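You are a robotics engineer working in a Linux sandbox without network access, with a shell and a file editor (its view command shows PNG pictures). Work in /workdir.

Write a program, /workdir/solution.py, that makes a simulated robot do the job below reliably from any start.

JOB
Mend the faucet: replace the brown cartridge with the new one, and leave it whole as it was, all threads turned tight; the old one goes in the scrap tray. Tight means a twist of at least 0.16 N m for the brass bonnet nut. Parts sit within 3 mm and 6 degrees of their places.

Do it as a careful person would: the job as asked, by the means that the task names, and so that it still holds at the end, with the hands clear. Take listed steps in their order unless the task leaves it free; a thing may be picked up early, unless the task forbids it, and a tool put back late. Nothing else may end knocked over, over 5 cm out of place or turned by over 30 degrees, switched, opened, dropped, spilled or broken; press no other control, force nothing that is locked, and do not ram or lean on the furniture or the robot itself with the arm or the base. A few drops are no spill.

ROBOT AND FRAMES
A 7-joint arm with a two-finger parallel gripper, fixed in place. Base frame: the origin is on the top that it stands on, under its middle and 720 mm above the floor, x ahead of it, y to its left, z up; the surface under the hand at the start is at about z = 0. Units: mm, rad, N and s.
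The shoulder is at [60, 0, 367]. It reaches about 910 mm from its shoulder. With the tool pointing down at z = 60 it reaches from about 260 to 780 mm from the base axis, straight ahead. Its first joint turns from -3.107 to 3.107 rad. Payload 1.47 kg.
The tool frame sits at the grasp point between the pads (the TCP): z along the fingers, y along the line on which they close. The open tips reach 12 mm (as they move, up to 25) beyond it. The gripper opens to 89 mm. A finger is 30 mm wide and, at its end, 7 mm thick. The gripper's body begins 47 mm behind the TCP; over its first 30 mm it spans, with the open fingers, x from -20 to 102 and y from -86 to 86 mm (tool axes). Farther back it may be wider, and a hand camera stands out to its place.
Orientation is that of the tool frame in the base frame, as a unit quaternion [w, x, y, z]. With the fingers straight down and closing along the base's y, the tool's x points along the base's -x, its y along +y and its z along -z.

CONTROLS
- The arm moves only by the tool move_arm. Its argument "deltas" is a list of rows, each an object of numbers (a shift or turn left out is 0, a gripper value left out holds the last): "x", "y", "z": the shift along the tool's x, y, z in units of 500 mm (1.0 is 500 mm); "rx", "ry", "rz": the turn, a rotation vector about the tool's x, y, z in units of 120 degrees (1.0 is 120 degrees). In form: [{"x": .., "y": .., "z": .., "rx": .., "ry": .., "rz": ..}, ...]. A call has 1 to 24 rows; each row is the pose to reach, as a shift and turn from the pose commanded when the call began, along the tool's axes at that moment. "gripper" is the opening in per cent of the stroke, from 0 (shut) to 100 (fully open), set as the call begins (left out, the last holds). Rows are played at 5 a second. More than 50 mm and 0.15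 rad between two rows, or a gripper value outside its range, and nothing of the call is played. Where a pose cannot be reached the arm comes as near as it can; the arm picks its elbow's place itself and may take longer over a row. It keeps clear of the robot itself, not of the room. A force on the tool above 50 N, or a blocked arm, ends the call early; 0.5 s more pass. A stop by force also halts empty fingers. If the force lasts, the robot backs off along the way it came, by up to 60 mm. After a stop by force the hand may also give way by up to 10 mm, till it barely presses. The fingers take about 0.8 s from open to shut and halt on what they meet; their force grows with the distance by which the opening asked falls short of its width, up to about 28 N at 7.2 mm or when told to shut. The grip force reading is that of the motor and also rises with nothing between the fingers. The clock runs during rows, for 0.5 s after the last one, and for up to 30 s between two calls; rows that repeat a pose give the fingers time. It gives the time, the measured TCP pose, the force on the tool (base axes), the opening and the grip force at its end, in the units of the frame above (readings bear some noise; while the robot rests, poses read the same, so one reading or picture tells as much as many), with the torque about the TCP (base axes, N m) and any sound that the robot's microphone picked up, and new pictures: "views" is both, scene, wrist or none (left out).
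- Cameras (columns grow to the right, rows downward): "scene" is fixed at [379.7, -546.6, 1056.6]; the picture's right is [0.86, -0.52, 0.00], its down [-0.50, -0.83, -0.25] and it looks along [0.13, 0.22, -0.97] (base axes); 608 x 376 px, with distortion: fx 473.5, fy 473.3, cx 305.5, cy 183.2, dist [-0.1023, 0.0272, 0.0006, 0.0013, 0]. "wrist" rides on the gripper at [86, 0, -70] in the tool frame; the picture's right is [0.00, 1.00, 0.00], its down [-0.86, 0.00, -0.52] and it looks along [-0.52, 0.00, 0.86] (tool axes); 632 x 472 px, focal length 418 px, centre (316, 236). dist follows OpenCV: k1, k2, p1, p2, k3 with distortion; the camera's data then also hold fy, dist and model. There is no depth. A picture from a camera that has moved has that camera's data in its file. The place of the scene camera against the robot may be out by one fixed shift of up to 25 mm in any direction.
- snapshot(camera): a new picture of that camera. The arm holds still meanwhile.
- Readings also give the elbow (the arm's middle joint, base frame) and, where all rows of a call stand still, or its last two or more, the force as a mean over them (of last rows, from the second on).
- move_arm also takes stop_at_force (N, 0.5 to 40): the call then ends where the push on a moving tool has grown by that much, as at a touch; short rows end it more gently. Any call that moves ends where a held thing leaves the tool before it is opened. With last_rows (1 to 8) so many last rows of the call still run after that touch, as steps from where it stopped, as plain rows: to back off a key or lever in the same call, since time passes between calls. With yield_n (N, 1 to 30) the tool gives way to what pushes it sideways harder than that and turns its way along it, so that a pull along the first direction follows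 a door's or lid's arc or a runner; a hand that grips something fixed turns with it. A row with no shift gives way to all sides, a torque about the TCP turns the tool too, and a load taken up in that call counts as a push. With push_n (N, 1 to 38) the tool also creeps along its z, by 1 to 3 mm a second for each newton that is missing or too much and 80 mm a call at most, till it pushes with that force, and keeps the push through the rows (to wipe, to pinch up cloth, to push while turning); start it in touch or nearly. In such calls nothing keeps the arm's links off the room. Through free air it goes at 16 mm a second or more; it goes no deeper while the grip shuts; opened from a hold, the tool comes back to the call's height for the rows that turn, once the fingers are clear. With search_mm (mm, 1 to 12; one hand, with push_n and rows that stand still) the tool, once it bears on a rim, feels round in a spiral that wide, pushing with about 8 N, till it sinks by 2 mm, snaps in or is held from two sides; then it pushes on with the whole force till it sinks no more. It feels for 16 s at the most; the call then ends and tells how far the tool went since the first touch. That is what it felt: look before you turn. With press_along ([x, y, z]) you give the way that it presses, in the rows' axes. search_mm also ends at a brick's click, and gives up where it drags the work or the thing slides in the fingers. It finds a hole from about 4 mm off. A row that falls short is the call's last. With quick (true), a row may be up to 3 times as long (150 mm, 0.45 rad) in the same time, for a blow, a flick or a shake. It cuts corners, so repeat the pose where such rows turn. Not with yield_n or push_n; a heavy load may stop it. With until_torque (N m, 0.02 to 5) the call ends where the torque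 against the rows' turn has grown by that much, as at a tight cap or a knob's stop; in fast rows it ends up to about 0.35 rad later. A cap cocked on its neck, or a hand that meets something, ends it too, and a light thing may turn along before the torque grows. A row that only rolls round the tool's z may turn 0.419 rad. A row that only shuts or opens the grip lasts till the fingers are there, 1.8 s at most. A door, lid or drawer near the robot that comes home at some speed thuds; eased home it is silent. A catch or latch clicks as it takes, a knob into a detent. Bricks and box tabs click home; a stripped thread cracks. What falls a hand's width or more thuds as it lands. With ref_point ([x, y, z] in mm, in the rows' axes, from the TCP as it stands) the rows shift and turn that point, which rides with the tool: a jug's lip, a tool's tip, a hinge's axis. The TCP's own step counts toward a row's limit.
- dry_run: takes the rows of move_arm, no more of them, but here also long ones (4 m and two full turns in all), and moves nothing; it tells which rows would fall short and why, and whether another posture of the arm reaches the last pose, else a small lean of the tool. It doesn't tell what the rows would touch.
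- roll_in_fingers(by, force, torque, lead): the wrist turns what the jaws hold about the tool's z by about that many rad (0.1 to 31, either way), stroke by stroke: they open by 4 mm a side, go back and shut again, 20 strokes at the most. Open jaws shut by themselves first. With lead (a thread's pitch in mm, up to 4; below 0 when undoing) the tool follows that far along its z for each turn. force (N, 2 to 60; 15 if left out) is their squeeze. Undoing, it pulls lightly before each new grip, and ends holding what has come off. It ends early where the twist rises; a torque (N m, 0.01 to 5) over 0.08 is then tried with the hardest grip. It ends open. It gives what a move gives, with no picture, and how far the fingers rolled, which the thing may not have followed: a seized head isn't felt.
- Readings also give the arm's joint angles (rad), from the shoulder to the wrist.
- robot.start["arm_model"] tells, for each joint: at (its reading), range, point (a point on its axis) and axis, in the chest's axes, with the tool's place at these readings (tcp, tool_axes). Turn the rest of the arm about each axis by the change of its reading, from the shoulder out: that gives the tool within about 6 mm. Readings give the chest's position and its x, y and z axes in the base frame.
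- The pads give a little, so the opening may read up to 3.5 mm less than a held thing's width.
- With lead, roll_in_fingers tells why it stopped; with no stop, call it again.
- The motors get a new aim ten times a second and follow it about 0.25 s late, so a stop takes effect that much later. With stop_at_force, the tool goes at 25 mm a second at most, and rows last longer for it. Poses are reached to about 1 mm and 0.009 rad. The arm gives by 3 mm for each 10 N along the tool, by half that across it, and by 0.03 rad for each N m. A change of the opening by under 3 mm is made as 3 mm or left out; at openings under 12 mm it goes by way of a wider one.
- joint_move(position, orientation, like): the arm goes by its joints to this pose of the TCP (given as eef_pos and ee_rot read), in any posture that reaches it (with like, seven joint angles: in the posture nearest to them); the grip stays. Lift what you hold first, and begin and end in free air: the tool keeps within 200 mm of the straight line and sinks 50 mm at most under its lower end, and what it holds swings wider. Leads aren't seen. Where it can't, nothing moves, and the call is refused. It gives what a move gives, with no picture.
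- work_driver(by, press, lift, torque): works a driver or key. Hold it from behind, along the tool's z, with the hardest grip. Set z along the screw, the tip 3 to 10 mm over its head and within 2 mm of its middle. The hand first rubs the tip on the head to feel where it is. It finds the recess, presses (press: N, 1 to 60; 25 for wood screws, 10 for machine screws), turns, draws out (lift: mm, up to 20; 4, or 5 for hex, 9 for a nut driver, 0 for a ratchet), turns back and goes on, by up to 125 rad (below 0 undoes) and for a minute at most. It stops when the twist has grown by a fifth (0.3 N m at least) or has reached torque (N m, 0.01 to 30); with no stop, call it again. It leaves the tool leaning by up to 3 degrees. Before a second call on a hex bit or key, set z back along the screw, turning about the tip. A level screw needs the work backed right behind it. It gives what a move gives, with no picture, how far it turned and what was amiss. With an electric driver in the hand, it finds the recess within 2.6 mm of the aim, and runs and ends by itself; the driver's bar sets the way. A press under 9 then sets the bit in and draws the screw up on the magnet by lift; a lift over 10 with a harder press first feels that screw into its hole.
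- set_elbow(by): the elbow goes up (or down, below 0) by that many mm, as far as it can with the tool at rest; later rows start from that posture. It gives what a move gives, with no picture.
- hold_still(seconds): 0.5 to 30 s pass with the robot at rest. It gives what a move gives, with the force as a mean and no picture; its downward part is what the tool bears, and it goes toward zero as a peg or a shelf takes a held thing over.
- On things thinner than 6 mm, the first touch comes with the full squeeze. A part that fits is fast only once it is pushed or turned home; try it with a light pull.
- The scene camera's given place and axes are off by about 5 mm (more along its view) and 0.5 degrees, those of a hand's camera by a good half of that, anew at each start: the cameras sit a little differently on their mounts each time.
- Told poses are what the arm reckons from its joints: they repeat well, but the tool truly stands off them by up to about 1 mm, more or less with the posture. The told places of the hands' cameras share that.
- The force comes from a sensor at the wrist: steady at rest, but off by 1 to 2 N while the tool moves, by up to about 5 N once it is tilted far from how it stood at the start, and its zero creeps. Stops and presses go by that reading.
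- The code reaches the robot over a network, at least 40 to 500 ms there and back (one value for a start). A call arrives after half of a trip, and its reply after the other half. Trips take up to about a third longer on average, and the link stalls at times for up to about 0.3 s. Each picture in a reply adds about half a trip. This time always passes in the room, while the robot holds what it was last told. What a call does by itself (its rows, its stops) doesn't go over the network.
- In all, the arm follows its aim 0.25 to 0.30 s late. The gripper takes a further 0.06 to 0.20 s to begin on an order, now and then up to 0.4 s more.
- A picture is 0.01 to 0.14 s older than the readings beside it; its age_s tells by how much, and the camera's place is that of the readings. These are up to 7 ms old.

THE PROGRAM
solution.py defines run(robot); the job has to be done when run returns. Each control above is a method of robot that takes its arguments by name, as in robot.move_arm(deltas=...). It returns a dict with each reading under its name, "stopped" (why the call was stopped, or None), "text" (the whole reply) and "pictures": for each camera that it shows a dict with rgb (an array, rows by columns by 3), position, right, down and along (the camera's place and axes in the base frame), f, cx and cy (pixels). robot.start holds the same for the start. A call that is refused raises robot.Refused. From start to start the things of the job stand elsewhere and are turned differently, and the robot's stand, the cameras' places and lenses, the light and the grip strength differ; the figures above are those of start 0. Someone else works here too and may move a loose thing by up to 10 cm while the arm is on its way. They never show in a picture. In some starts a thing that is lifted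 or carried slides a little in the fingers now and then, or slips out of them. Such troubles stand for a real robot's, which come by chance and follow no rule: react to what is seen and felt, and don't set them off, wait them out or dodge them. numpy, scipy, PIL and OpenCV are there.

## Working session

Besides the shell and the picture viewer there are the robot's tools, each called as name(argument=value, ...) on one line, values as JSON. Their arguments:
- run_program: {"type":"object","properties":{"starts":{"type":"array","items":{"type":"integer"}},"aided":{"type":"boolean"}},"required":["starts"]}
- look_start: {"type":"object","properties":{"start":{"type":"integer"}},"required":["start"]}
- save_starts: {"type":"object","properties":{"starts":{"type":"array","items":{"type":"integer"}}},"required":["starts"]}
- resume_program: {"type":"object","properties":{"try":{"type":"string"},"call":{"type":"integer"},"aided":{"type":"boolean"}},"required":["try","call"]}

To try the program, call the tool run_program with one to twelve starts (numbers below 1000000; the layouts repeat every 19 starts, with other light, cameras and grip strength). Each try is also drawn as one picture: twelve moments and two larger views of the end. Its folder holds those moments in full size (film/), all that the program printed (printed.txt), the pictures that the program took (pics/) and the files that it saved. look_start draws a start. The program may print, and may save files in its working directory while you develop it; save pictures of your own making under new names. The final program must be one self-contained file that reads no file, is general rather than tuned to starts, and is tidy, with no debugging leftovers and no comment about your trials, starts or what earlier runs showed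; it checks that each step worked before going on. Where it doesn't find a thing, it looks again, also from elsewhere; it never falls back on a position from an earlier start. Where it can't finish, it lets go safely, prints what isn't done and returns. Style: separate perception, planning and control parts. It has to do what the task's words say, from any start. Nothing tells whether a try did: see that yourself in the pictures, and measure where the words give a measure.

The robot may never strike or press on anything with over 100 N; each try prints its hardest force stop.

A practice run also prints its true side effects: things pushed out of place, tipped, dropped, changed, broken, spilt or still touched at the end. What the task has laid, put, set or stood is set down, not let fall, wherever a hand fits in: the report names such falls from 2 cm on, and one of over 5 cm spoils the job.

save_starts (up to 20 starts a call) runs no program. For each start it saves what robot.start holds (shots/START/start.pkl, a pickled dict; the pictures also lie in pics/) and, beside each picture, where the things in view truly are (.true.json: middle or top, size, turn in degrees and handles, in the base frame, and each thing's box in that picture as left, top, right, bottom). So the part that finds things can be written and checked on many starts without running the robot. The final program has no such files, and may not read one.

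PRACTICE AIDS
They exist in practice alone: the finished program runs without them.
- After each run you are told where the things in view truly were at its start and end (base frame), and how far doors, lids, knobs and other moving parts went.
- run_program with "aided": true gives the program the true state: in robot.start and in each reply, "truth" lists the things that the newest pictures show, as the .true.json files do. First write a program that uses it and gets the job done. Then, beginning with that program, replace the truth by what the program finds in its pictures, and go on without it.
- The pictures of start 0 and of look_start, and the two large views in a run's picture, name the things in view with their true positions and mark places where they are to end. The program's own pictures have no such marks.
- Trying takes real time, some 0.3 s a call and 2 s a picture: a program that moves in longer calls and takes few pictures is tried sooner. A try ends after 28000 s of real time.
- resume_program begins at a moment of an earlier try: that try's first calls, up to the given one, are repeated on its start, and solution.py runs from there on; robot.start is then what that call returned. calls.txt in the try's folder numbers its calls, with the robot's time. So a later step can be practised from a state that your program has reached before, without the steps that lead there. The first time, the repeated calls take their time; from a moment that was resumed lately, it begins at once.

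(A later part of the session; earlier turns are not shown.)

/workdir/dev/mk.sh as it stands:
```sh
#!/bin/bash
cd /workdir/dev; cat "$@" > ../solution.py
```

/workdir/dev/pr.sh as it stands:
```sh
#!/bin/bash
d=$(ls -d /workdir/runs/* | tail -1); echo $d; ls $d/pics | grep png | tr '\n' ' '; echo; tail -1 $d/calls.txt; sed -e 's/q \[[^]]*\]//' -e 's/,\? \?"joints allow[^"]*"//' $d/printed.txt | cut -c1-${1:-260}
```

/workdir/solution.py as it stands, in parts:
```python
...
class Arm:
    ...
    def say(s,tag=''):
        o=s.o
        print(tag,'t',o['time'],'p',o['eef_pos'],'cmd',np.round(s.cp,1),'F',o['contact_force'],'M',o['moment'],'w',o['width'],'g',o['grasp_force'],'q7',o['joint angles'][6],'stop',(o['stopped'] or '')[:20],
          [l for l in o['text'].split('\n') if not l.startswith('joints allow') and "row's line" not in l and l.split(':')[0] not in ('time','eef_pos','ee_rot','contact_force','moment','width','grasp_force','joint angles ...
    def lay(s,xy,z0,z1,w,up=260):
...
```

```bash
/workdir/dev/pr.sh 200| head -24
```

```text
/workdir/runs/011_start0
267_wrist.png 283_wrist.png 288_wrist.png 298_wrist.png 310_wrist.png 
262 656.3 s move_arm
grip t 596.3 p [355.4, -288.2, 185.4] cmd [ 355.3 -288.   186. ] F [-0.3, 0.4, 0.5] M [-0.06, -0.03, 0.01] w 31.9 g 27.4 q7 0.604 stop  ['mean force: [-0.26, 0.23, 0.53]']
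pull t 597.7 p [355.6, -288.1, 186.0] cmd [ 355.3 -288.   187. ] F [-0.1, 0.2, 0.3] M [-0.06, -0.03, 0.02] w 31.9 g 28.3 q7 0.609 stop  ['mean force: [-0.03, 0.0, 0.36]']
pull t 599.1 p [355.4, -288.2, 187.2] cmd [ 355.3 -288.   188. ] F [-0.1, 0.1, 0.3] M [-0.06, -0.02, 0.02] w 31.9 g 28.0 q7 0.614 stop  ['mean force: [-0.01, 0.1, 0.31]']
pull t 600.5 p [355.3, -288.0, 188.2] cmd [ 355.3 -288.   189. ] F [-0.2, 0.0, -0.6] M [-0.07, -0.06, 0.01] w 31.9 g 28.0 q7 0.621 stop  ['mean force: [-0.07, 0.0, -0.61]']
pull t 601.9 p [355.4, -288.1, 189.1] cmd [ 355.3 -288.   190. ] F [0.0, 0.1, -0.5] M [-0.06, -0.04, 0.01] w 31.9 g 28.8 q7 0.627 stop  ['mean force: [0.0, 0.02, -0.53]']
pull t 603.4 p [355.4, -287.7, 190.3] cmd [ 355.3 -288.   191. ] F [0.0, 0.1, -0.5] M [-0.06, -0.03, 0.01] w 31.9 g 27.8 q7 0.634 stop  ['mean force: [-0.01, 0.01, -0.49]']
down t 604.9 p [355.7, -288.0, 185.1] cmd [ 355.3 -288.   185.1] F [-0.2, 0.5, 1.0] M [-0.08, -0.05, 0.01] w 31.9 g 27.3 q7 0.604 stop stopped in row 5: th []
pull t 606.3 p [355.5, -287.9, 186.0] cmd [ 355.3 -288.   186.1] F [-0.2, 0.4, -0.4] M [-0.06, -0.04, 0.01] w 31.9 g 28.1 q7 0.607 stop  ['mean force: [-0.09, 0.23, -0.43]']
pull t 607.7 p [355.7, -288.3, 186.7] cmd [ 355.3 -288.   187.1] F [-0.1, 0.3, -0.4] M [-0.05, -0.02, 0.01] w 31.9 g 27.8 q7 0.613 stop  ['mean force: [-0.11, 0.36, -0.4]']
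pull t 609.1 p [355.6, -287.9, 187.8] cmd [ 355.3 -288.   188.1] F [-0.1, 0.2, -0.5] M [-0.06, -0.03, 0.01] w 31.9 g 28.0 q7 0.618 stop  ['mean force: [-0.12, 0.15, -0.47]']
pull t 610.5 p [355.3, -288.2, 188.6] cmd [ 355.3 -288.   189.1] F [-0.2, 0.0, -0.6] M [-0.05, -0.03, 0.01] w 31.9 g 27.6 q7 0.625 stop  ['mean force: [-0.1, 0.01, -0.52]']
down t 612.0 p [356.1, -288.1, 185.4] cmd [ 355.3 -288.   185.4] F [0.0, 0.3, 1.1] M [-0.07, 0.0, 0.01] w 31.9 g 27.9 q7 0.604 stop stopped in row 4: th []
    ['chrome faucet lever', [356.0, -319.0, 170.0], [32.0, 91.0, 23.0], 0.0, 4, [154.0, 185.0]]
top t 619.5 p [355.4, -288.7, 207.3] cmd [ 355.3 -288.   207.3] F [-0.5, 0.6, 1.4] M [-0.06, -0.02, 0.02] w 0.0 g 22.7 q7 0.798 stop stopped in row 15: t []
push t 622.4 p [356.8, -289.7, 206.6] cmd [ 356.8 -289.7  206.6] F [-7.3, 8.7, 27.2] M [0.33, 0.18, 0.0] w 0.0 g 22.1 q7 0.719 stop  ['mean force: [-7.21, 7.65, 24.06]']
    ['chrome faucet lever', [356.0, -319.0, 170.0], [32.0, 91.0, 23.0], 0.0, 4, [155.0, 184.0]]
grip t 627.8 p [354.4, -287.3, 179.0] cmd [ 355.3 -288.   186. ] F [-1.3, 1.8, 4.1] M [-0.07, 0.0, 0.01] w 31.6 g 27.9 q7 0.59 stop  ['mean force: [-0.62, 0.89, 1.9]']
pull t 629.2 p [354.4, -287.3, 179.1] cmd [ 355.3 -288.   187. ] F [-0.3, 0.4, 0.8] M [-0.06, -0.02, 0.01] w 31.6 g 28.2 q7 0.592 stop  ['mean force: [-0.23, 0.46, 0.87]']
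pull t 630.6 p [354.4, -287.2, 179.9] cmd [ 355.3 -288.   188. ] F [-0.2, 0.4, -0.4] M [-0.07, -0.03, 0.0] w 31.6 g 28.0 q7 0.595 stop  ['mean force: [-0.04, 0.34, -0.46]']
pull t 632.0 p [354.1, -287.1, 181.0] cmd [ 355.3 -288.   189. ] F [0.0, 0.2, -0.4] M [-0.05, -0.03, 0.0] w 31.6 g 27.8 q7 0.602 stop  ['mean force: [-0.04, 0.27, -0.44]']
pull t 633.4 p [354.4, -287.0, 181.8] cmd [ 355.3 -288.   190. ] F [0.0, 0.1, -0.5] M [-0.04, -0.04, 0.02] w 31.6 g 28.3 q7 0.607 stop  ['mean force: [0.02, 0.16, -0.49]']
```

```bash
cd /workdir/dev; cat > p0_head.py <<'EOF'
"""Replace the cartridge of a faucet: take the stack apart, swap the cartridge, build it up again."""
import math
from dataclasses import dataclass, field

import cv2
import numpy as np
from scipy.optimize import least_squares
from scipy.spatial.transform import Rotation

# ======================================================================================
# Geometry helpers (mm, rad, base frame unless said otherwise)
# ======================================================================================

UP = np.array([0.0, 0.0, 1.0])


def unit(v):
    v = np.asarray(v, float)
    return v / np.maximum(np.linalg.norm(v, axis=-1, keepdims=True), 1e-9)


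def wrap(angle):
    return (angle + math.pi) % (2 * math.pi) - math.pi


def at(xy, z):
    return np.array([xy[0], xy[1], z], float)


def toward(heading):
    return np.array([math.cos(heading), math.sin(heading)])


def heading_of(v):
    return math.atan2(v[1], v[0])


def spin(vector):
    return Rotation.from_rotvec(vector).as_matrix()


def apart(a, b):
    return float(np.hypot(a[0] - b[0], a[1] - b[1]))


def hand_axes(heading, lean=0.0):
    """Fingers down, the camera's side toward `heading`; `lean` swings the tips to that side."""
    c, s = math.cos(heading), math.sin(heading)
    return np.array([[c, s, 0], [s, -c, 0], [0, 0, -1.0]]) @ spin([0, lean, 0])


def heading_and_lean(axes):
    heading = math.atan2(axes[0, 1], -axes[1, 1])
    return heading, math.atan2(axes[2, 0], -axes[2, 2])


# ======================================================================================
# The robot's dimensions
# ======================================================================================

SHOULDER = np.array([60.0, 0.0, 367.0])
FULL_OPENING = 88.8
CAMERA_PLACE = np.array([86.0, 0.0, -70.0])
CAMERA_SIGHT = unit([-0.518, 0.0, 0.855])
TOP_DOWN_LEAN = 0.545


def tip_reach(opening):
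    """How far the finger tips stand beyond the TCP."""
    return float(np.interp(opening, [0, 15, 25, 35, 45, 55, 70, 89], [24.3, 25.2, 25.3, 24.6, 23.6, 21.8, 18.7, 12.3]))


def bearing(xy):
    return heading_of(np.asarray(xy)[:2] - SHOULDER[:2])


def radius(xy):
    return apart(xy, SHOULDER)

EOF
python - <<'EOF'
import json,glob,pickle,numpy as np
# where the mat and leaflet are, from all truth files
for s in range(19):
    T={}
    for c in ('scene','wrist'):
        for t in json.load(open(f'/workdir/shots/{s}/pics/000_{c}.true.json'))['things']:
            if 'centre' in t or t['name'] not in T: T[t['name']]=t
    b=T.get('faucet parts board'); d=T['chrome dome cover']; n=T['new cartridge']
    r=lambda t:np.hypot(t['centre'][0]-60,t['centre'][1])
    msg=f"{s} r_faucet {r(d):.0f} r_new {r(n):.0f} "
    if b:
        y=np.radians(b['yaw']); R=np.array([[np.cos(y),np.sin(y)],[-np.sin(y),np.cos(y)]])
        for k,t in T.items():
            if k in('chrome dome cover','new cartridge','scrap tray','leaflet','white wash tub'):
                msg+=f"{k[:10]} {np.round(R@(np.array(t.get('centre',t.get('top'))[:2])-b['centre'][:2]))} "
        msg+=f"base {np.round(R@(np.array([60,0])-b['centre'][:2]))}"
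    print(msg)
EOF
```

```text
0 r_faucet 412 r_new 717 
1 r_faucet 311 r_new 702 
2 r_faucet 328 r_new 748 
3 r_faucet 494 r_new 833 
4 r_faucet 434 r_new 708 
5 r_faucet 470 r_new 819 
6 r_faucet 385 r_new 785 
7 r_faucet 435 r_new 683 
8 r_faucet 438 r_new 721 new cartri [271. 109.] chrome dom [-133.   15.] scrap tray [145.  51.] leaflet [ 13. 280.] base [-405.  359.]
9 r_faucet 470 r_new 767 new cartri [277. -47.] chrome dom [-73. -34.] scrap tray [170. -40.] leaflet [-12. 265.] base [-410.  293.]
10 r_faucet 430 r_new 799 new cartri [337.  81.] chrome dom [-99.  46.] scrap tray [104.  13.] base [-422.  330.]
11 r_faucet 363 r_new 692 new cartri [302.  91.] chrome dom [-207.  -36.] scrap tray [94.  1.] base [-360.  293.]
12 r_faucet 463 r_new 813 new cartri [276. -74.] chrome dom [-65.  47.] scrap tray [132.  81.] leaflet [ -5. 272.] base [-427.  335.]
13 r_faucet 485 r_new 739 
14 r_faucet 464 r_new 762 new cartri [311.  86.] chrome dom [-77.  12.] scrap tray [146.   5.] leaflet [ 19. 276.] base [-409.  337.]
15 r_faucet 518 r_new 753 
16 r_faucet 492 r_new 736 
17 r_faucet 479 r_new 797 new cartri [298. -51.] chrome dom [-101.  -42.] scrap tray [146. -78.] base [-400.  332.]
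18 r_faucet 323 r_new 801 new cartri [319.  70.] chrome dom [-257.   15.] scrap tray [107.   5.] leaflet [ 54. 286.] base [-456.  270.]
```

```bash
cd /workdir/dev; cat > p1_parts.py <<'EOF'

# ======================================================================================
# The things of the job
# ======================================================================================

MAT_Z = 12.0
MAT_HALF = np.array([150.0, 400.0])
PLATE_HALF = np.array([65.0, 75.0])
PLATE_Z = 32.0
TRAY_HALF = np.array([65.0, 50.0])
TRAY_FLOOR_Z = 16.0
TRAY_RIM_Z = 37.0
COLLAR_Z = 111.0
STEM_Z = 174.0
LEVER_LENGTH = 75.0


@dataclass(frozen=True)
class Part:
    """A turned part. Heights count from its foot."""
    name: str
    height: float
    width: float
    seat_z: float       # its foot, when it sits in the faucet
    grip_width: float
    tip_height: float   # where the finger tips go
    opening: float      # the jaws' opening around it


LEVER = Part("lever", 23.0, 32.0, 160.0, 32.0, 2.5, 52.0)
DOME = Part("dome", 56.5, 50.0, 99.0, 50.0, 24.0, 70.0)
RING = Part("limit ring", 8.0, 28.0, 140.0, 28.0, 1.2, 44.0)
NUT = Part("bonnet nut", 37.0, 42.0, 103.0, 42.0, 13.0, 60.0)
WASHER = Part("washer", 5.0, 29.0, 131.0, 29.0, 0.6, 44.0)
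OLD = Part("old cartridge", 79.0, 25.0, 95.0, 25.0, 20.0, 44.0)
NEW = Part("new cartridge", 79.0, 25.0, 95.0, 16.0, 37.0, 40.0)


@dataclass
class Pose:
    """Where a part is: the middle of its foot, its axis and the way its front (the lever's arm) points."""
    foot: np.ndarray
    up: np.ndarray = field(default_factory=UP.copy)
    front: np.ndarray = field(default_factory=lambda: np.array([1.0, 0.0, 0.0]))

    def moved(self, axes, origin):
        return Pose(axes @ self.foot + origin, axes @ self.up, axes @ self.front)

    def within(self, axes, origin):
        return self.moved(axes.T, -axes.T @ origin)

    def point(self, height):
        return self.foot + height * self.up

    @property
    def tilt(self):
        return math.acos(float(np.clip(self.up[2], -1, 1)))


def standing(xy, z, heading=0.0):
    return Pose(at(xy, z), UP.copy(), at(toward(heading), 0))


@dataclass
class Slab:
    """A level rectangle; its first half size runs along `heading`."""
    middle: np.ndarray
    heading: float
    half: np.ndarray
    top: float
    rounding: float = 0.0

    def local(self, points):
        c, s = toward(self.heading)
        return (np.asarray(points, float)[..., :2] - self.middle[:2]) @ np.array([[c, -s], [s, c]])

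    def place(self, local):
        c, s = toward(self.heading)
        return np.asarray(local, float) @ np.array([[c, s], [-s, c]]) + self.middle[:2]

    def outside(self, points):
        """Distance from the outline, seen from above; negative inside."""
        d = np.abs(self.local(points)) - self.half + self.rounding
        return np.linalg.norm(np.maximum(d, 0), axis=-1) + np.minimum(d.max(axis=-1), 0) - self.rounding

    def gap(self, points):
        side, above = self.outside(points), points[..., 2] - self.top
        return np.where((side > 0) & (above > 0), np.hypot(side, above), np.maximum(side, above))


def post(xy, size, top):
    return Slab(np.asarray(xy, float)[:2], 0.0, np.array([size, size]), top, size)


def bar(a, b, size, top):
    a, b = np.asarray(a, float)[:2], np.asarray(b, float)[:2]
    return Slab((a + b) / 2, heading_of(b - a), np.array([apart(a, b) / 2 + size, size]), top, size)

EOF
cat > p3_plan.py <<'EOF'

# ======================================================================================
# Planning
# ======================================================================================

def hand_points(opening):
    """Points on the outside of the hand, in the tool frame."""
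    tip, half = tip_reach(opening), opening / 2
    points = []
    for side in (-1, 1):
        for x in (-15, 0, 15):
            for out, z in ((0, tip), (7, tip), (0, tip - 18), (11, tip - 18), (22, tip - 35), (32, -35), (40, -50)):
                points.append([x, side * (half + out), z])
    points += [[x, y, -50] for x in (-22, 0, 22) for y in (-40, -20, 0, 20, 40)]
    points += [[x, y, z] for x in (45, 65, 85, 105) for y in (-45, -22, 0, 22, 45) for z in (-47, -85)]
    points += [[118, y, z] for y in (-45, 0, 45) for z in (-75, -120)]
    for z in (-85, -130, -180, -240, -300):
        points += [[50 * math.cos(a), 62 * math.sin(a), z] for a in np.arange(12) * math.pi / 6]
    return np.array(points, float)


def reachable(place, axes):
    """Whether the wrist lies in the arm's comfortable range for this pose of the TCP."""
    finger = axes[:, 2]
    knee = place - 247.0 * finger
    outward = at(toward(bearing(knee)), 0)
    wrist = knee - 76.0 * unit(outward - finger * (outward @ finger))
    return np.linalg.norm(wrist - SHOULDER) < 642.0 and radius(knee) > 215.0


def headings(xy, step=0.2, span=2.2):
    """Headings of the hand that keep the wrist roll off its limits, the most natural first."""
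    turns = sorted(np.arange(-span, span + 1e-6, step), key=abs)
    return [bearing(xy) + turn for turn in turns]


def grip_pose(part, pose, heading, lean=0.0):
    """TCP and axes for gripping an upright part."""
    axes = hand_axes(heading, lean)
    if lean == 0.0:
        return pose.point(part.tip_height) + tip_reach(part.grip_width) * UP, axes
    height = max(part.height * 0.3, 4.0 + 10.0 * math.cos(lean) + 15.0 * abs(math.sin(lean)))
    return pose.point(height) - (tip_reach(part.width) - 10.0) * axes[:, 2], axes


def hand_for(held, pose, heading):
    """TCP and axes that bring a part, which lies at `held` in the tool frame, upright to `pose`."""
    axes = hand_axes(heading, math.atan2(held.up[0], -held.up[2]))
    return pose.foot - axes @ held.foot, axes


class Bench:
    """What stands where, and which poses of the hand keep clear of it."""

    def __init__(self, mat, plate, tray):
        self.mat = mat          # its heading points away from the instruction card
        self.plate = plate      # its heading points along the spout
        self.tray = tray
        self.axis = plate.middle.copy()
        self.loose = {}
        self.stack = [OLD, WASHER, NUT, RING, DOME, LEVER]

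    def seat(self, part):
        return standing(self.axis, part.seat_z, self.plate.heading)

    def footprint(self, part, pose):
        top = max(pose.foot[2], pose.point(part.height)[2]) + part.width / 2 * math.sin(pose.tilt)
        blocks = [bar(pose.foot, pose.point(part.height), part.width / 2, top)]
        if part is LEVER:
            blocks.append(bar(pose.foot, pose.foot + pose.front * (LEVER_LENGTH - 8), 11.0, top))
        return blocks

    def obstacles(self, but=None):
        spout = toward(self.plate.heading)
        blocks = [self.plate, self.tray, post(self.axis, 28.0, COLLAR_Z),
                  bar(self.axis, self.axis + 108.0 * spout, 13.0, 92.0)]
        for part in self.stack:
            if part is not but:
                blocks += self.footprint(part, self.seat(part))
        for part, pose in self.loose.items():
            if part is not but:
                blocks += self.footprint(part, pose)
        return blocks

    def surround_gap(self, points):
        """Distance to the leaning card behind the mat and to whatever stands beyond its far end."""
        local = self.mat.local(points)
        behind = -local[..., 0] - MAT_HALF[0] - 12.0
        card = np.maximum(points[..., 2] * 0.454 - behind * 0.891, points[..., 2] - 268.0)
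        far = -np.sign(self.mat.local(SHOULDER)[1]) * local[..., 1] - MAT_HALF[1]
        rim = np.maximum(5.0 - far, points[..., 2] - 62.0)
        heap = np.maximum(35.0 - far, points[..., 2] - 120.0)
        return np.minimum(card, np.minimum(rim, heap))

    def gap(self, points, blocks):
        return float(min(self.surround_gap(points).min(), *(block.gap(points).min() for block in blocks)))

    def clearance(self, place, axes, opening, but=None):
        return self.gap(hand_points(opening) @ axes.T + place, self.obstacles(but))

    def choose_grip(self, part, pose, near=None):
        """The heading and lean with which the hand has the most room around an upright part."""
        options = []
        for lean in (0.0, 0.3, 0.5, 0.65, 0.8):
            choice = headings(pose.foot, span=2.2 if lean == 0.0 else 0.8)
            if part is LEVER:
                choice = [heading_of(pose.front), heading_of(-pose.front)]
            for heading in choice:
                place, axes = grip_pose(part, pose, heading, lean)
                roll = abs(wrap(heading - bearing(place)))
                if roll < 2.6 and reachable(place, axes):
                    room = min(self.clearance(place, axes, part.opening, part), 20.0)
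                    detour = roll if near is None else abs(wrap(heading - near))
                    options.append((room - 2.0 * detour - 25.0 * lean, room, heading, lean))
        return max(options)[1:] if options else None

    def choose_spot(self, part, held, start):
        """A free place on the mat near `start`, with room for the hand: (pose, heading)."""
        blocks = self.obstacles(part)
        grid = np.array([[u, v] for u in np.arange(-105, 106, 15) for v in np.arange(-355, 356, 15)], float)
        spots = self.mat.place(grid)
        reach = np.linalg.norm(spots - SHOULDER[:2], axis=1)
        free = np.min([block.outside(spots) for block in blocks], axis=0) - part.width / 2
        cost = np.linalg.norm(spots - start[:2], axis=1) + 8.0 * np.maximum(55.0 - free, 0)
        hand = hand_points(part.opening)
        best = None
        for i in [i for i in np.argsort(cost) if 275.0 < reach[i] < 660.0 and free[i] > 15.0][:120]:
            if best and best[0] < cost[i]:
                break
            for heading in headings(spots[i], step=0.4, span=1.6):
                pose = standing(spots[i], MAT_Z, heading)
                place, axes = hand_for(held, pose, heading)
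                points = hand @ axes.T + place
                if part is LEVER:
                    tip = pose.foot + pose.front * (LEVER_LENGTH + 15.0)
                    if self.mat.outside(tip) > 0:
                        continue
                    points = np.vstack([points, np.linspace(pose.foot, tip, 5)])
                if reachable(place, axes):
                    cramped = max(28.0 - self.gap(points, blocks), 0)
                    total = cost[i] + 25.0 * cramped + 10.0 * abs(wrap(heading - bearing(place)))
                    if best is None or total < best[0]:
                        best = (total, pose, heading)
        return best and best[1:]

    def crossing_height(self, start, end, opening, load, but=None):
        """The lowest TCP height at which hand and load pass over everything between two poses."""
        local = np.vstack([hand_points(opening)] + ([load] if load is not None else []))
        swept = np.vstack([local @ axes.T + at(place, 0) for place, axes in sweep(start, end, 20.0, 0.2)])
        blocks = self.obstacles(but)
        height = max(start[0][2], end[0][2])
        while height < 420.0 and self.gap(swept + height * UP, blocks) < 14.0:
            height += 10.0
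        return height


def sweep(start, end, step, turn_step):
    """Poses along a straight line, with the wrist rolling the way round that its joint allows."""
    (p0, axes0), (p1, axes1) = start, end
    (h0, lean0), (h1, lean1) = heading_and_lean(axes0), heading_and_lean(axes1)
    turn = wrap(bearing(p1) - bearing(p0)) + wrap(h1 - bearing(p1)) - wrap(h0 - bearing(p0))
    count = max(1, math.ceil(max(np.linalg.norm(p1 - p0) / step, math.hypot(turn, lean1 - lean0) / turn_step)))
    return [(p0 + (p1 - p0) * t, hand_axes(h0 + turn * t, lean0 + (lean1 - lean0) * t))
            for t in np.linspace(0, 1, count + 1)]

EOF
cat > p4_arm.py <<'EOF'

# ======================================================================================
# Control: the arm
# ======================================================================================

class Trouble(Exception):
    """A step cannot be done."""


class Arm:
    """Moves in base-frame poses, and keeps track of the pose that was commanded."""

    def __init__(self, robot):
        self.robot = robot
        self.read(robot.start)
        self.resync()

    def read(self, reply):
        self.reply = reply
        self.place = np.array(reply["eef_pos"], float)
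        w, x, y, z = reply["ee_rot"]
        self.axes = Rotation.from_quat([x, y, z, w]).as_matrix()
        self.opening = float(reply["width"])
        self.force = np.array(reply.get("mean force", reply["contact_force"]), float)
        self.stopped = reply["stopped"]
        self.heard = str(reply.get("heard", ""))

    def resync(self, sag=0.0):
        self.aim = self.place - sag * UP
        self.aim_axes = hand_axes(*heading_and_lean(self.axes))

    def rows(self, poses):
        rows = []
        for place, axes in poses:
            shift = self.aim_axes.T @ (place - self.aim) / 500.0
            turn = Rotation.from_matrix(self.aim_axes.T @ axes).as_rotvec() / math.radians(120)
            rows.append(dict(zip(("x", "y", "z", "rx", "ry", "rz"), map(float, [*shift, *turn]))))
        return rows

    def play(self, poses, opening=None, look=False, **options):
        """Run through poses; False if the arm was stopped on the way."""
        if opening is not None:
            options["gripper"] = float(np.clip(100.0 * opening / FULL_OPENING, 0, 100))
        while poses:
            batch, poses = poses[:22], poses[22:]
            if look and not poses:
                options["views"] = "wrist"
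            self.read(self.robot.move_arm(deltas=self.rows(batch), **options))
            if self.stopped:
                way = batch[-1][0] - self.aim
                if "row's line" in self.stopped and np.linalg.norm(np.cross(unit(way), self.place - self.aim)) < 3.0:
                    self.aim = self.aim + unit(way) * ((self.place - self.aim) @ unit(way))
                else:
                    self.resync()
                return False
            self.aim, self.aim_axes = batch[-1]
        return True

    def move(self, *goals, step=45.0, rest=0, **options):
        poses, start = [], (self.aim, self.aim_axes)
        for goal in goals:
            poses += sweep(start, goal, step, 0.14)[1:]
            start = goal
        return self.play(poses + poses[-1:] * rest, **options)

    def shift(self, by, **options):
        return self.move((self.aim + np.asarray(by, float), self.aim_axes), **options)

    def settle(self, place, axes, tries=3, **options):
        """Go to a pose in free air and take out what the servo leaves over."""
        for _ in range(tries):
            if not self.move((place, axes), rest=1, **options):
                return False
            error = self.place - place
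            twist = Rotation.from_matrix(self.axes @ axes.T).magnitude()
            self.aim = self.place.copy()
            if twist > 0.005:
                self.aim_axes = self.axes.copy()
            elif np.hypot(*error[:2]) < 0.3 and abs(error[2]) < 0.6:
                break
        return True

    def jaws(self, opening, **options):
        self.shift([0, 0, 0], opening=opening, rest=0 if opening == 0 else 2, **options)

    def feel(self, by, force=3.0):
        """Creep until something pushes back; True at a touch."""
        return not self.shift(by, step=4.0, stop_at_force=force) and "force" in self.stopped

    def press(self, force, seconds, **options):
        """Push down with a force, then take the load off again. Gives the height reached."""
        self.play([(self.aim, self.aim_axes)] * round(seconds * 5), push_n=force, **options)
        self.resync(sag=0.3 * max(self.force[2], 0.0))
        height, heard, stopped = self.place[2], self.heard, self.stopped
        self.move((self.place.copy(), self.aim_axes))
        self.heard, self.stopped = heard, stopped
        return height

    def roll(self, **options):
        self.read(self.robot.roll_in_fingers(**options))
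        self.resync()

    def raise_elbow(self):
        self.read(self.robot.set_elbow(by=150))

EOF
cat > d1.py <<'EOF'
import pickle, re
NAMES={LEVER:'chrome faucet lever',DOME:'chrome dome cover',RING:'red limit ring',NUT:'brass bonnet nut',WASHER:'white thrust washer',OLD:'brown cartridge',NEW:'new cartridge'}
class Spy:
    def __init__(s,robot): s.r=robot; s.start=robot.start; s.Refused=robot.Refused; s.n=0; s.tag=''; s.T={}; s.shots=[]; s.note(robot.start)
    def note(s,o):
        s.seen={}
        for t in o.get('truth') or []:
            if 'centre' in t or t['name'] not in s.T or 'top' in s.T[t['name']]: s.T[t['name']]=t
            s.seen[t['name']]=t
        if o.get('pictures'):
            pics={k:{**v,'rgb':cv2.imencode('.png',v['rgb'])[1]} for k,v in o['pictures'].items()}
            s.shots.append(dict(tag=s.tag,call=s.n,pictures=pics,truth=o.get('truth'),**{k:o.get(k) for k in('eef_pos','ee_rot','width')}))
    def __getattr__(s,name):
        def f(**k):
            o=getattr(s.r,name)(**k); s.n+=1
            if o.get('pictures'): s.note(o)
            if 'eef_pos' in o:
                ex=[l for l in o['text'].split('\n') if not l.startswith('joints allow') and l.split(':')[0] not in ('time','eef_pos','ee_rot','contact_force','moment','width','grasp_force','joint angles','elbow','chest position','chest axes','mean force')]
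                s.log.write(f"{s.n} {s.tag} {name} { {a:b for a,b in k.items() if a!='deltas'} } t{o['time']} p{o['eef_pos']} F{o['contact_force']} M{o['moment']} w{o['width']} g{o['grasp_force']} q{o['joint angles']} {ex}\n"); s.log.flush()
            return o
        return f
    log=open('log.txt','w')
    def save(s): pickle.dump(s.shots,open('shots.pkl','wb'))
def tr(spy,part):
    t=spy.T.get(NAMES[part]); return t and (t['centre'],t['yaw'],t['tilt'],t['foot_top_z'],NAMES[part] in spy.seen)
def run(robot):
    spy=Spy(robot)
    try: job(spy)
    except Trouble as e: print('TROUBLE',e)
    finally: spy.save()
def job(spy):
    arm=Arm(spy); T=spy.T
    def tpose(part):
        t=T[NAMES[part]]; c=np.array(t['centre']); h=math.radians(t['yaw']-90)
        if part is LEVER: c[:2]-=29.7*toward(h)
        return standing(c,MAT_Z if t['foot_top_z'][0]<14 else t['foot_top_z'][0],h)
    def view(target,dist,heading=None,lean=TOP_DOWN_LEAN):
        axes=hand_axes(bearing(target) if heading is None else heading,lean)
        return target-axes@(CAMERA_SIGHT*dist+CAMERA_PLACE),axes
    d=np.array(T['chrome dome cover']['centre']); n=np.array(T['new cartridge']['centre'])
    arm.shift([0,0,max(0,400-arm.place[2])])
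    spy.tag='survey'
    for p in (d+(n-d)*0.9,(n+d)/2,d):
        arm.move(view(at(p,12),430),rest=2,look=True)
    b=T['faucet parts board']; h=math.radians(b['yaw']-90)
    mat=Slab(np.array(b['centre'][:2]),h,MAT_HALF,MAT_Z)
    if mat.local(SHOULDER)[0]>0: mat.heading+=math.pi
    t=T['scrap tray']; tray=Slab(np.array(t.get('centre',t.get('top'))[:2]),math.radians(t['yaw']),TRAY_HALF,TRAY_RIM_Z)
    bench=Bench(mat,Slab(d[:2],math.radians(T['faucet body']['yaw']-90),PLATE_HALF,PLATE_Z),tray)
    bench.loose[NEW]=tpose(NEW)
    H=bench.plate.heading
    spy.tag='calib'
    for hh,z in ((-1.6,230),(0,230),(1.6,230),(0.8,300),(-0.8,300)):
        arm.move((at(bench.axis,z),hand_axes(bearing(bench.axis)+hh)),rest=2,look=True)
    state=dict(held=None,part=None)
    def lost(part):
        spy.tag='lost '+part.name
        print('LOST',part.name,arm.place,arm.opening,arm.stopped,arm.heard)
        p=arm.place.copy()
        arm.shift([0,0,0],rest=5,look=True); print(tr(spy,part),arm.heard)
        arm.move((at(p,max(p[2],300)),arm.aim_axes),opening=88)
        arm.move(view(at(p,12),430),rest=2,views='both'); print(tr(spy,part))
        arm.move(view(at(bench.axis,12),430),rest=2,views='both'); print(tr(spy,part))
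        raise Trouble('lost')
    def ok(res):
        part=state['part']
        if part and arm.opening<part.grip_width-5: lost(part)
        if not res: print('STOP',spy.tag,arm.stopped,arm.opening)
    def travel(place,axes,opening=None,**k):
        part,held=state['part'],state['held']; load=None
        if part:
            load=np.array([held.foot+[part.width/2*math.cos(a),part.width/2*math.sin(a),0] for a in np.arange(8)*math.pi/4])
            if part is LEVER: load=np.vstack([load,held.foot+[75,0,-15],held.foot+[45,0,-15]])
        z=bench.crossing_height((arm.aim,arm.aim_axes),(place,axes),max(arm.opening,opening or 0),load,part)
        ok(arm.move((at(arm.aim,z),arm.aim_axes),(at(place,z),axes),(place,axes),opening=opening,rest=1,**k))
    def rel(part):
        t=T[NAMES[part]]; 
        return np.round(arm.axes.T@(np.array(t['centre'])-arm.place),1),t['tilt'],NAMES[part] in spy.seen
    def take(part,pose,heading,lean=0.0,loose=False):
        for i in range(3):
            spy.tag='hover '+part.name
            place,axes=grip_pose(part,pose,heading,lean)
            rise=max(part.height-part.tip_height+20,45) if loose else STEM_Z+35-part.seat_z-part.tip_height
            travel(place+UP*rise,axes,part.opening,look=True)
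            if not loose: break
            new=tpose(part)
            if apart(new.foot,pose.foot)>3: print('MOVED',part.name,pose.foot,new.foot,tr(spy,part))
            far=apart(new.foot,pose.foot)>6
            if apart(new.foot,pose.foot)>1.2: pose=new; bench.loose[part]=pose
            if not far: break
            _,heading,lean=bench.choose_grip(part,pose,heading)
        place,axes=grip_pose(part,pose,heading,lean)
        arm.settle(place+UP*rise,axes)
        ok(arm.move((place,axes),step=15,rest=1))
        spy.tag='grip '+part.name
        arm.jaws(0,look=True); print('grip',part.name,arm.opening,arm.force,rel(part))
        state.update(part=part,held=pose.within(arm.axes,arm.place)); state['held'].foot[1]=0
        bench.loose.pop(part,None)
        if part in bench.stack: bench.stack.remove(part)
    def pull(part):
        spy.tag='lift '+part.name
        F=[]
        if part in (LEVER,DOME,OLD):
            for i in range(5 if part is not OLD else 7):
                arm.shift([0,0,1.0 if part is LEVER else 2.0],rest=2); F.append((round(arm.force[2],1),round(arm.place[2],1),arm.heard))
            print('  pull',F)
        z=arm.aim[2]+ (COLLAR_Z if part is OLD else STEM_Z)+15-(state['held'].moved(arm.axes,arm.place).foot[2])
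        ok(arm.move((at(arm.aim,z),arm.aim_axes),step=15,rest=1,look=True)); print('  lifted',rel(part),arm.heard)
    def put(part,pose,heading):
        spy.tag='carry '+part.name
        place,axes=hand_for(state['held'],pose,heading)
        travel(place+UP*(30 if part is OLD else 15),axes,look=True); print('  carried',rel(part),arm.heard)
        arm.feel([0,0,-22 if part is not OLD else -37]); ok(True); print('  touch',round(arm.place[2]-place[2],1))
        spy.tag='put '+part.name
        arm.jaws(part.opening); state.update(part=None)
        arm.shift([0,0,max(part.height-part.tip_height+20,45)],step=25,rest=1,look=True); print('  put',np.round(pose.foot),tr(spy,part))
        bench.loose[part]=pose
    def park(part):
        pose,heading=bench.choose_spot(part,state['held'],arm.place); put(part,pose,heading)
    for part in (LEVER,DOME,RING,NUT,WASHER,OLD):
        take(part,bench.seat(part),H)
        if part is NUT:
            spy.tag='unscrew'
            for i in range(3):
                arm.roll(by=-30,force=30,lead=-1.5); print('  roll',arm.reply.get('fingers rolled'),arm.place,arm.stopped)
                if arm.opening<45: break
            state['held']=Pose(np.array([0,0,tip_reach(42)+NUT.tip_height]),-UP)
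        pull(part)
        if part is NUT:
            arm.move((arm.aim,hand_axes(bearing(arm.aim)+0.8*wrap(heading_and_lean(arm.axes)[0]-bearing(arm.aim))))); arm.raise_elbow(); print('  q',arm.reply['joint angles'])
        if part is OLD:
            t=T['scrap tray']; c=np.array(t.get('centre',t.get('top'))[:2])
            if apart(c,tray.middle)>3: print('MOVED tray',c,tray.middle)
            if radius(c)>690: c=c-toward(bearing(c))*15
            put(part,standing(c,TRAY_FLOOR_Z),bearing(c))
        else: park(part)
    for part in (NEW,WASHER,NUT,RING,DOME,LEVER):
        pose=bench.loose[part]; room,heading,lean=bench.choose_grip(part,pose); print(part.name,'room',round(room),'lean',lean)
        take(part,pose,heading,lean,True)
        if lean:
            ok(arm.shift([0,0,20],step=10)); park(part); pose=bench.loose[part]=tpose(part); room,heading,lean=bench.choose_grip(part,pose); take(part,pose,heading,lean,True)
        ok(arm.shift([0,0,20],step=10))
        spy.tag='bring '+part.name
        seat=bench.seat(part); place,axes=hand_for(state['held'],seat,H)
        top=(COLLAR_Z if part is NEW else STEM_Z)+12-part.seat_z
        travel(place+UP*top,axes,look=True); print('  brought',rel(part),arm.heard)
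        if apart(T['faucet body']['centre'],bench.axis+27*toward(H))>2: print('MOVED faucet',T['faucet body'])
        spy.tag='fit '+part.name
        arm.settle(place+UP*top,axes)
        arm.feel([0,0,-top-4]); ok(True); print('  touch',np.round(arm.place-place,1))
        if arm.place[2]-place[2]>{NEW:14,NUT:8}.get(part,3):
            z=arm.press(8,2,search_mm=3); print('  search',np.round(arm.place-place,1),arm.stopped)
        if part is NEW:
            for f in (10,18,26):
                z=arm.press(f,2); print('  press',f,round(z-place[2],1),arm.heard)
        if part is NUT:
            for i in range(2):
                arm.roll(by=31,force=30,lead=1.5,torque=0.25); print('  roll',arm.reply.get('fingers rolled'),arm.place,arm.stopped,arm.heard)
                if arm.stopped: break
        arm.jaws(part.opening); state.update(part=None); bench.stack.append(part)
        spy.tag='fitted '+part.name
        arm.move((at(arm.aim,STEM_Z+45),arm.aim_axes),step=25)
        arm.move((at(bench.axis,STEM_Z+45),hand_axes(H)),rest=1,look=True); print('  fitted',tr(spy,part))
        if part is NUT: arm.raise_elbow()
        if part is DOME:
            arm.jaws(18); arm.feel([0,0,-45]); print('  top',arm.place)
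            for f in (8,14,20,26):
                z=arm.press(f,1.6); print('  press',f,z,arm.heard)
                if arm.heard: break
            arm.move((at(bench.axis,STEM_Z+45),hand_axes(H)),rest=1,look=True); print('  fitted',tr(spy,part))
    arm.shift([0,0,80])
EOF
./mk.sh p0_head.py p1_parts.py p3_plan.py p4_arm.py d1.py; python -m py_compile ../solution.py
```

```text
(no output)
```

run_program(starts=[3], aided=true)

```text
start 3: the program ran to its end; ended at 277 s after 98 calls; force stops 0; side effects: none; picture: runs/012_start3/film.png
truly, at the start (base frame, mm): faucet body middle [133.0, -508.0, 62.0], turned -36.0 degrees; new cartridge middle [433.0, -745.0, 52.0], turned 140.0 degrees; chrome faucet lever middle [131.0, -510.0, 169.0], turned -36.0 degrees; chrome dome cover middle [149.0, -486.0, 127.0], turned -36.0 degrees; scrap tray top [368.0, -645.0, 16.0], turned 41.0 degrees; leaflet middle [319.0, -345.0, 133.0], turned -45.0 degrees
truly, at the end (base frame, mm): faucet body middle [264.0, -600.0, 71.0], turned 144.0 degrees; new cartridge middle [434.0, -745.0, 51.0], turned 140.0 degrees; white thrust washer middle [369.0, -690.0, 18.0], turned -107.0 degrees; chrome faucet lever middle [9.0, -455.0, 23.0], turned -7.0 degrees; brass bonnet nut middle [-72.0, -438.0, 33.0], turned 164.0 degrees; chrome dome cover middle [65.0, -331.0, 40.0], turned 1.0 degrees; brown cartridge middle [337.0, -618.0, 45.0], turned 143.0 degrees; scrap tray top [372.0, -648.0, 16.0], turned 42.0 degrees; leaflet middle [319.0, -345.0, 133.0], turned -45.0 degrees; faucet parts board middle [125.0, -540.0, 6.0], turned -45.0 degrees; scrap tray middle [372.0, -648.0, 24.0], turned 42.0 degrees
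 (np.float64(-0.8), np.float64(189.0), ''), (np.float64(-0.9), np.float64(190.4), ''), (np.float64(-1.0), np.float64(191.2), ''), (np.float64(-1.0), np.float64(191.9), '')]
  lifted (array([31.1,  0. , 18.7]), 5, True) 
  carried (array([30.5, -0.3, 18.5]), 5, True) 
  touch 0.4
  put [  12. -427.   12.] ([9.0, -455.0, 24.0], -7.0, 0, [12.0, 35.0], True)
grip dome 49.9 [ 0.3  -0.39  0.02] (array([ 1.1, -0.1, 18.3]), 0, True)
  pull [(np.float64(-5.1), np.float64(145.3), ''), (np.float64(-1.5), np.float64(149.5), 'pop'), (np.float64(-0.5), np.float64(151.2), ''), (np.float64(-0.5), np.float64(153.1), ''), (np.float64(-0.6), np.float64(154.9), '')]
  lifted (array([ 1.3, -0.6, 18.2]), 0, True) 
  carried (array([ 1.7,  0.1, 18.1]), 0, True) 
  touch -0.5
  put [  65. -331.   12.] ([65.0, -331.0, 40.0], 1.0, 0, [12.0, 69.0], True)
grip limit ring 28.1 [-0.07 -0.07  0.09] (array([ 0.4, -0.4, 22.7]), 0, True)
  lifted (array([ 0.6, -0.5, 22.4]), 0, True) 
  carried (array([ 0.7, -0. , 22.2]), 0, True) 
  touch -0.5
  put [ 266. -575.   12.] ([266.0, -576.0, 16.0], 20.0, 0, [12.0, 20.0], True)
grip bonnet nut 42.1 [ 0.01 -0.01  0.06] (array([-0.2, -0.2, 17.8]), 0, True)
  roll -13.631 [ 148.8 -486.   143.3] None
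  roll -6.283 [ 149.7 -486.7  149.5] it has come off its thread and is still held
  lifted (array([ 0.5,  0.2, 18.4]), 0, True) 
  q [-2.512, 1.682, 1.909, 1.979, -1.543, 1.929, -3.061]
  carried (array([ 0.3, -0.5, 19.1]), 1, True) 
  touch 155.7
  put [ 129. -650.   12.] ([149.0, -486.0, 126.0], 59.0, 0, [108.0, 145.0], True)
grip washer 41.7 [-0.04 -0.06 -0.05] (array([ 0.5, -0.1, 22.3]), 1, True)
  lifted (array([-0.8, -1. , 80.2]), 0, True) 
  carried (array([ -29. , -226. ,  -79.5]), 0, False) 
  touch 17.0
  put [ -73. -448.   12.] ([150.0, -485.0, 134.0], -36.0, 0, [131.0, 136.0], False)
grip old cartridge 28.9 [-1.63  0.96  0.35] (array([-0.1,  0.8,  4.3]), 5, True)
  pull [(np.float64(-1.0), np.float64(141.7), ''), (np.float64(-1.1), np.float64(143.9), ''), (np.float64(-0.6), np.float64(146.3), ''), (np.float64(-0.5), np.float64(148.2), ''), (np.float64(-0.4), np.float64(150.3), ''), (np.float64(-1.0), np.float64(151.8), ''), (np.float64(-0.7), np.float64(154.3), '')]
  lifted (array([ 0.6,  0.4, 35.6]), 3, True) 
LOST old cartridge [ 361.3 -630.8   89.8] 5.1 None 
([337.0, -618.0, 45.0], 143.0, 105, [22.0, 67.0], True) 
([337.0, -618.0, 45.0], 143.0, 105, [22.0, 67.0], True)
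([337.0, -618.0, 45.0], 143.0, 105, [22.0, 67.0], True)
TROUBLE lost
```

```bash
d=$(ls -d /workdir/runs/* | tail -1); ls $d; head -c 2500 $d/printed.txt
```

```text
calls.txt
film
film.png
log.txt
pics
printed.txt
shots.pkl
solution.py
grip lever 32.0 [0.08 0.1  0.13] (array([30.6, -0.6, 18.8]), 5, True)
  pull [(np.float64(-1.0), np.float64(188.2), ''), (np.float64(-0.8), np.float64(189.0), ''), (np.float64(-0.9), np.float64(190.4), ''), (np.float64(-1.0), np.float64(191.2), ''), (np.float64(-1.0), np.float64(191.9), '')]
  lifted (array([31.1,  0. , 18.7]), 5, True) 
  carried (array([30.5, -0.3, 18.5]), 5, True) 
  touch 0.4
  put [  12. -427.   12.] ([9.0, -455.0, 24.0], -7.0, 0, [12.0, 35.0], True)
grip dome 49.9 [ 0.3  -0.39  0.02] (array([ 1.1, -0.1, 18.3]), 0, True)
  pull [(np.float64(-5.1), np.float64(145.3), ''), (np.float64(-1.5), np.float64(149.5), 'pop'), (np.float64(-0.5), np.float64(151.2), ''), (np.float64(-0.5), np.float64(153.1), ''), (np.float64(-0.6), np.float64(154.9), '')]
  lifted (array([ 1.3, -0.6, 18.2]), 0, True) 
  carried (array([ 1.7,  0.1, 18.1]), 0, True) 
  touch -0.5
  put [  65. -331.   12.] ([65.0, -331.0, 40.0], 1.0, 0, [12.0, 69.0], True)
grip limit ring 28.1 [-0.07 -0.07  0.09] (array([ 0.4, -0.4, 22.7]), 0, True)
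  lifted (array([ 0.6, -0.5, 22.4]), 0, True) 
  carried (array([ 0.7, -0. , 22.2]), 0, True) 
  touch -0.5
  put [ 266. -575.   12.] ([266.0, -576.0, 16.0], 20.0, 0, [12.0, 20.0], True)
grip bonnet nut 42.1 [ 0.01 -0.01  0.06] (array([-0.2, -0.2, 17.8]), 0, True)
  roll -13.631 [ 148.8 -486.   143.3] None
  roll -6.283 [ 149.7 -486.7  149.5] it has come off its thread and is still held
  lifted (array([ 0.5,  0.2, 18.4]), 0, True) 
  q [-2.512, 1.682, 1.909, 1.979, -1.543, 1.929, -3.061]
  carried (array([ 0.3, -0.5, 19.1]), 1, True) 
  touch 155.7
  put [ 129. -650.   12.] ([149.0, -486.0, 126.0], 59.0, 0, [108.0, 145.0], True)
grip washer 41.7 [-0.04 -0.06 -0.05] (array([ 0.5, -0.1, 22.3]), 1, True)
  lifted (array([-0.8, -1. , 80.2]), 0, True) 
  carried (array([ -29. , -226. ,  -79.5]), 0, False) 
  touch 17.0
  put [ -73. -448.   12.] ([150.0, -485.0, 134.0], -36.0, 0, [131.0, 136.0], False)
grip old cartridge 28.9 [-1.63  0.96  0.35] (array([-0.1,  0.8,  4.3]), 5, True)
  pull [(np.float64(-1.0), np.float64(141.7), ''), (np.float64(-1.1), np.float64(143.9), ''), (np.float64(-0.6), np.float64(146.3), ''), (np.float64(-0.5), np.float64(148.2), ''), (np.float64(-0.4), np.float64(150.3), ''), (np.float64(-1.0), np.float64(151.8), ''), (np.float64(-0.7), np.float64(154.3), '')]
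  lifted (array([ 0.6,  0.4, 35.6]), 3, True) 
LOST old cartridge [ 361.3 -630.8   89.8] 5.1 None 
([337.0, -618.0, 45.0], 143.0, 105, [22.0, 67.0], True) 
([337
```

```bash
cd /workdir/runs/012_start3; grep -n "" log.txt | sed -n 44,62p | cut -c1-420; python -c "
from PIL import Image
im=Image.open('film.png'); print(im.size); im.resize((im.width*2//3,im.height*2//3),Image.LANCZOS).save('/tmp/a.png')"
```

```text
44:44 hover limit ring move_arm {} t84.5 p[148.8, -486.3, 233.5] F[-0.2, 0.0, -0.1] M[0.0, -0.02, 0.0] w44.1 g0.1 q[-2.302, 0.33, 0.967, 2.075, -0.344, 0.906, 1.052] []
45:45 hover limit ring move_arm {} t85.7 p[149.8, -486.6, 234.4] F[0.0, 0.0, 0.0] M[0.0, 0.01, 0.0] w44.1 g0.0 q[-2.299, 0.328, 0.967, 2.072, -0.344, 0.908, 1.052] []
46:46 hover limit ring move_arm {} t87.6 p[148.9, -485.5, 166.6] F[-0.1, 0.0, -0.2] M[0.0, -0.01, 0.0] w44.1 g0.1 q[-2.206, 0.471, 0.85, 2.117, -0.51, 0.77, 1.164] []
47:47 grip limit ring move_arm {'gripper': 0.0, 'views': 'wrist'} t88.9 p[148.9, -485.5, 166.7] F[-0.1, 0.1, 0.3] M[0.0, -0.02, 0.0] w28.1 g28.4 q[-2.204, 0.469, 0.848, 2.117, -0.508, 0.768, 1.171] []
48:48 lift limit ring move_arm {'views': 'wrist'} t90.7 p[148.9, -485.2, 215.4] F[0.0, 0.1, -0.2] M[-0.02, 0.0, 0.0] w28.1 g28.0 q[-2.264, 0.356, 0.923, 2.094, -0.374, 0.862, 1.08] []
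49:49 carry limit ring move_arm {'views': 'wrist'} t94.1 p[265.8, -574.4, 53.2] F[-0.1, -0.1, -0.2] M[0.0, -0.01, -0.01] w28.1 g28.0 q[-1.806, 1.072, 0.754, 1.532, -0.873, 0.904, 0.482] []
50:50 carry limit ring move_arm {'stop_at_force': 3.0} t96.2 p[265.9, -574.9, 38.2] F[-0.3, 0.5, 0.7] M[-0.01, 0.01, -0.01] w28.1 g28.0 q[-1.787, 1.098, 0.73, 1.515, -0.878, 0.881, 0.482] ["stopped in row 6: the force on the tool changed by as much as was asked; the commanded pose now lies on the row's line, as far along as the tool got"]
51:51 put limit ring move_arm {'gripper': 49.54954954954955} t97.9 p[265.9, -574.9, 38.1] F[0.0, 0.0, -0.2] M[0.0, 0.0, -0.01] w44.1 g0.1 q[-1.787, 1.098, 0.73, 1.515, -0.878, 0.881, 0.482] []
52:52 put limit ring move_arm {'views': 'wrist'} t99.2 p[265.6, -574.4, 83.1] F[-0.2, -0.3, 0.0] M[0.04, -0.02, 0.0] w44.1 g0.1 q[-1.815, 1.004, 0.768, 1.553, -0.819, 0.932, 0.461] []
53:53 hover bonnet nut move_arm {'gripper': 67.56756756756756, 'views': 'wrist'} t102.7 p[147.9, -485.5, 232.8] F[-0.1, 0.0, 0.0] M[-0.01, -0.02, 0.0] w60.1 g0.1 q[-2.288, 0.323, 0.949, 2.077, -0.332, 0.902, 1.044] []
54:54 hover bonnet nut move_arm {} t103.9 p[148.1, -485.6, 232.7] F[-0.1, -0.1, -0.1] M[0.03, -0.01, 0.0] w60.1 g0.0 q[-2.288, 0.323, 0.949, 2.077, -0.332, 0.904, 1.044] []
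55:55 hover bonnet nut move_arm {} t105.0 p[149.4, -485.7, 232.9] F[-0.1, -0.1, -0.1] M[0.02, -0.02, 0.0] w60.1 g0.0 q[-2.285, 0.325, 0.948, 2.075, -0.333, 0.904, 1.045] []
56:56 hover bonnet nut move_arm {} t106.1 p[149.4, -485.7, 232.9] F[-0.1, -0.3, -0.2] M[0.04, -0.01, 0.01] w60.1 g0.0 q[-2.285, 0.325, 0.948, 2.075, -0.333, 0.904, 1.045] []
57:57 hover bonnet nut move_arm {} t108.4 p[148.7, -486.1, 139.7] F[-0.1, -0.1, -0.1] M[0.02, 0.0, 0.0] w60.1 g0.1 q[-2.161, 0.531, 0.791, 2.115, -0.571, 0.723, 1.204] []
58:58 grip bonnet nut move_arm {'gripper': 0.0, 'views': 'wrist'} t110.3 p[148.7, -486.1, 139.8] F[-0.2, -0.1, 0.2] M[0.02, -0.01, 0.0] w42.1 g27.6 q[-2.161, 0.531, 0.791, 2.115, -0.571, 0.723, 1.203] []
59:59 unscrew roll_in_fingers {'by': -30, 'force': 30, 'lead': -1.5} t172.5 p[148.8, -486.0, 143.3] F[-0.2, -0.1, 0.0] M[0.02, -0.04, 0.0] w63.2 g0.1 q[-2.126, 0.496, 0.754, 2.129, -0.532, 0.7, -3.016] ['fingers rolled: -13.631', 'strokes: 6']
60:60 unscrew roll_in_fingers {'by': -30, 'force': 30, 'lead': -1.5} t204.6 p[149.7, -486.7, 149.5] F[0.0, -0.1, -1.0] M[0.0, 0.01, 0.0] w42.1 g28.0 q[-2.079, 0.461, 0.707, 2.128, -0.464, 0.7, -3.065] ['fingers rolled: -6.283', 'strokes: 3', 'stopped: it has come off its thread and is still held']
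61:61 lift bonnet nut move_arm {'views': 'wrist'} t206.7 p[149.0, -486.5, 226.4] F[-0.1, -0.3, -0.9] M[0.05, -0.02, 0.0] w42.1 g27.8 q[-2.407, 0.412, 1.089, 2.079, -0.464, 0.913, -3.061] []
62:62 lift bonnet nut move_arm {} t208.6 p[149.7, -486.0, 226.6] F[0.5, 0.0, -0.9] M[-0.01, 0.07, 0.0] w42.1 g27.9 q[-2.484, 1.754, 1.958, 1.976, -1.593, 1.998, -3.063] ['out of reach, approached as far as the arm can: row 5 (row 5: joint 7 at its end (1 is at the shoulder); short by 2.0 mm and 0.07 rad)']
(1280, 1000)
```

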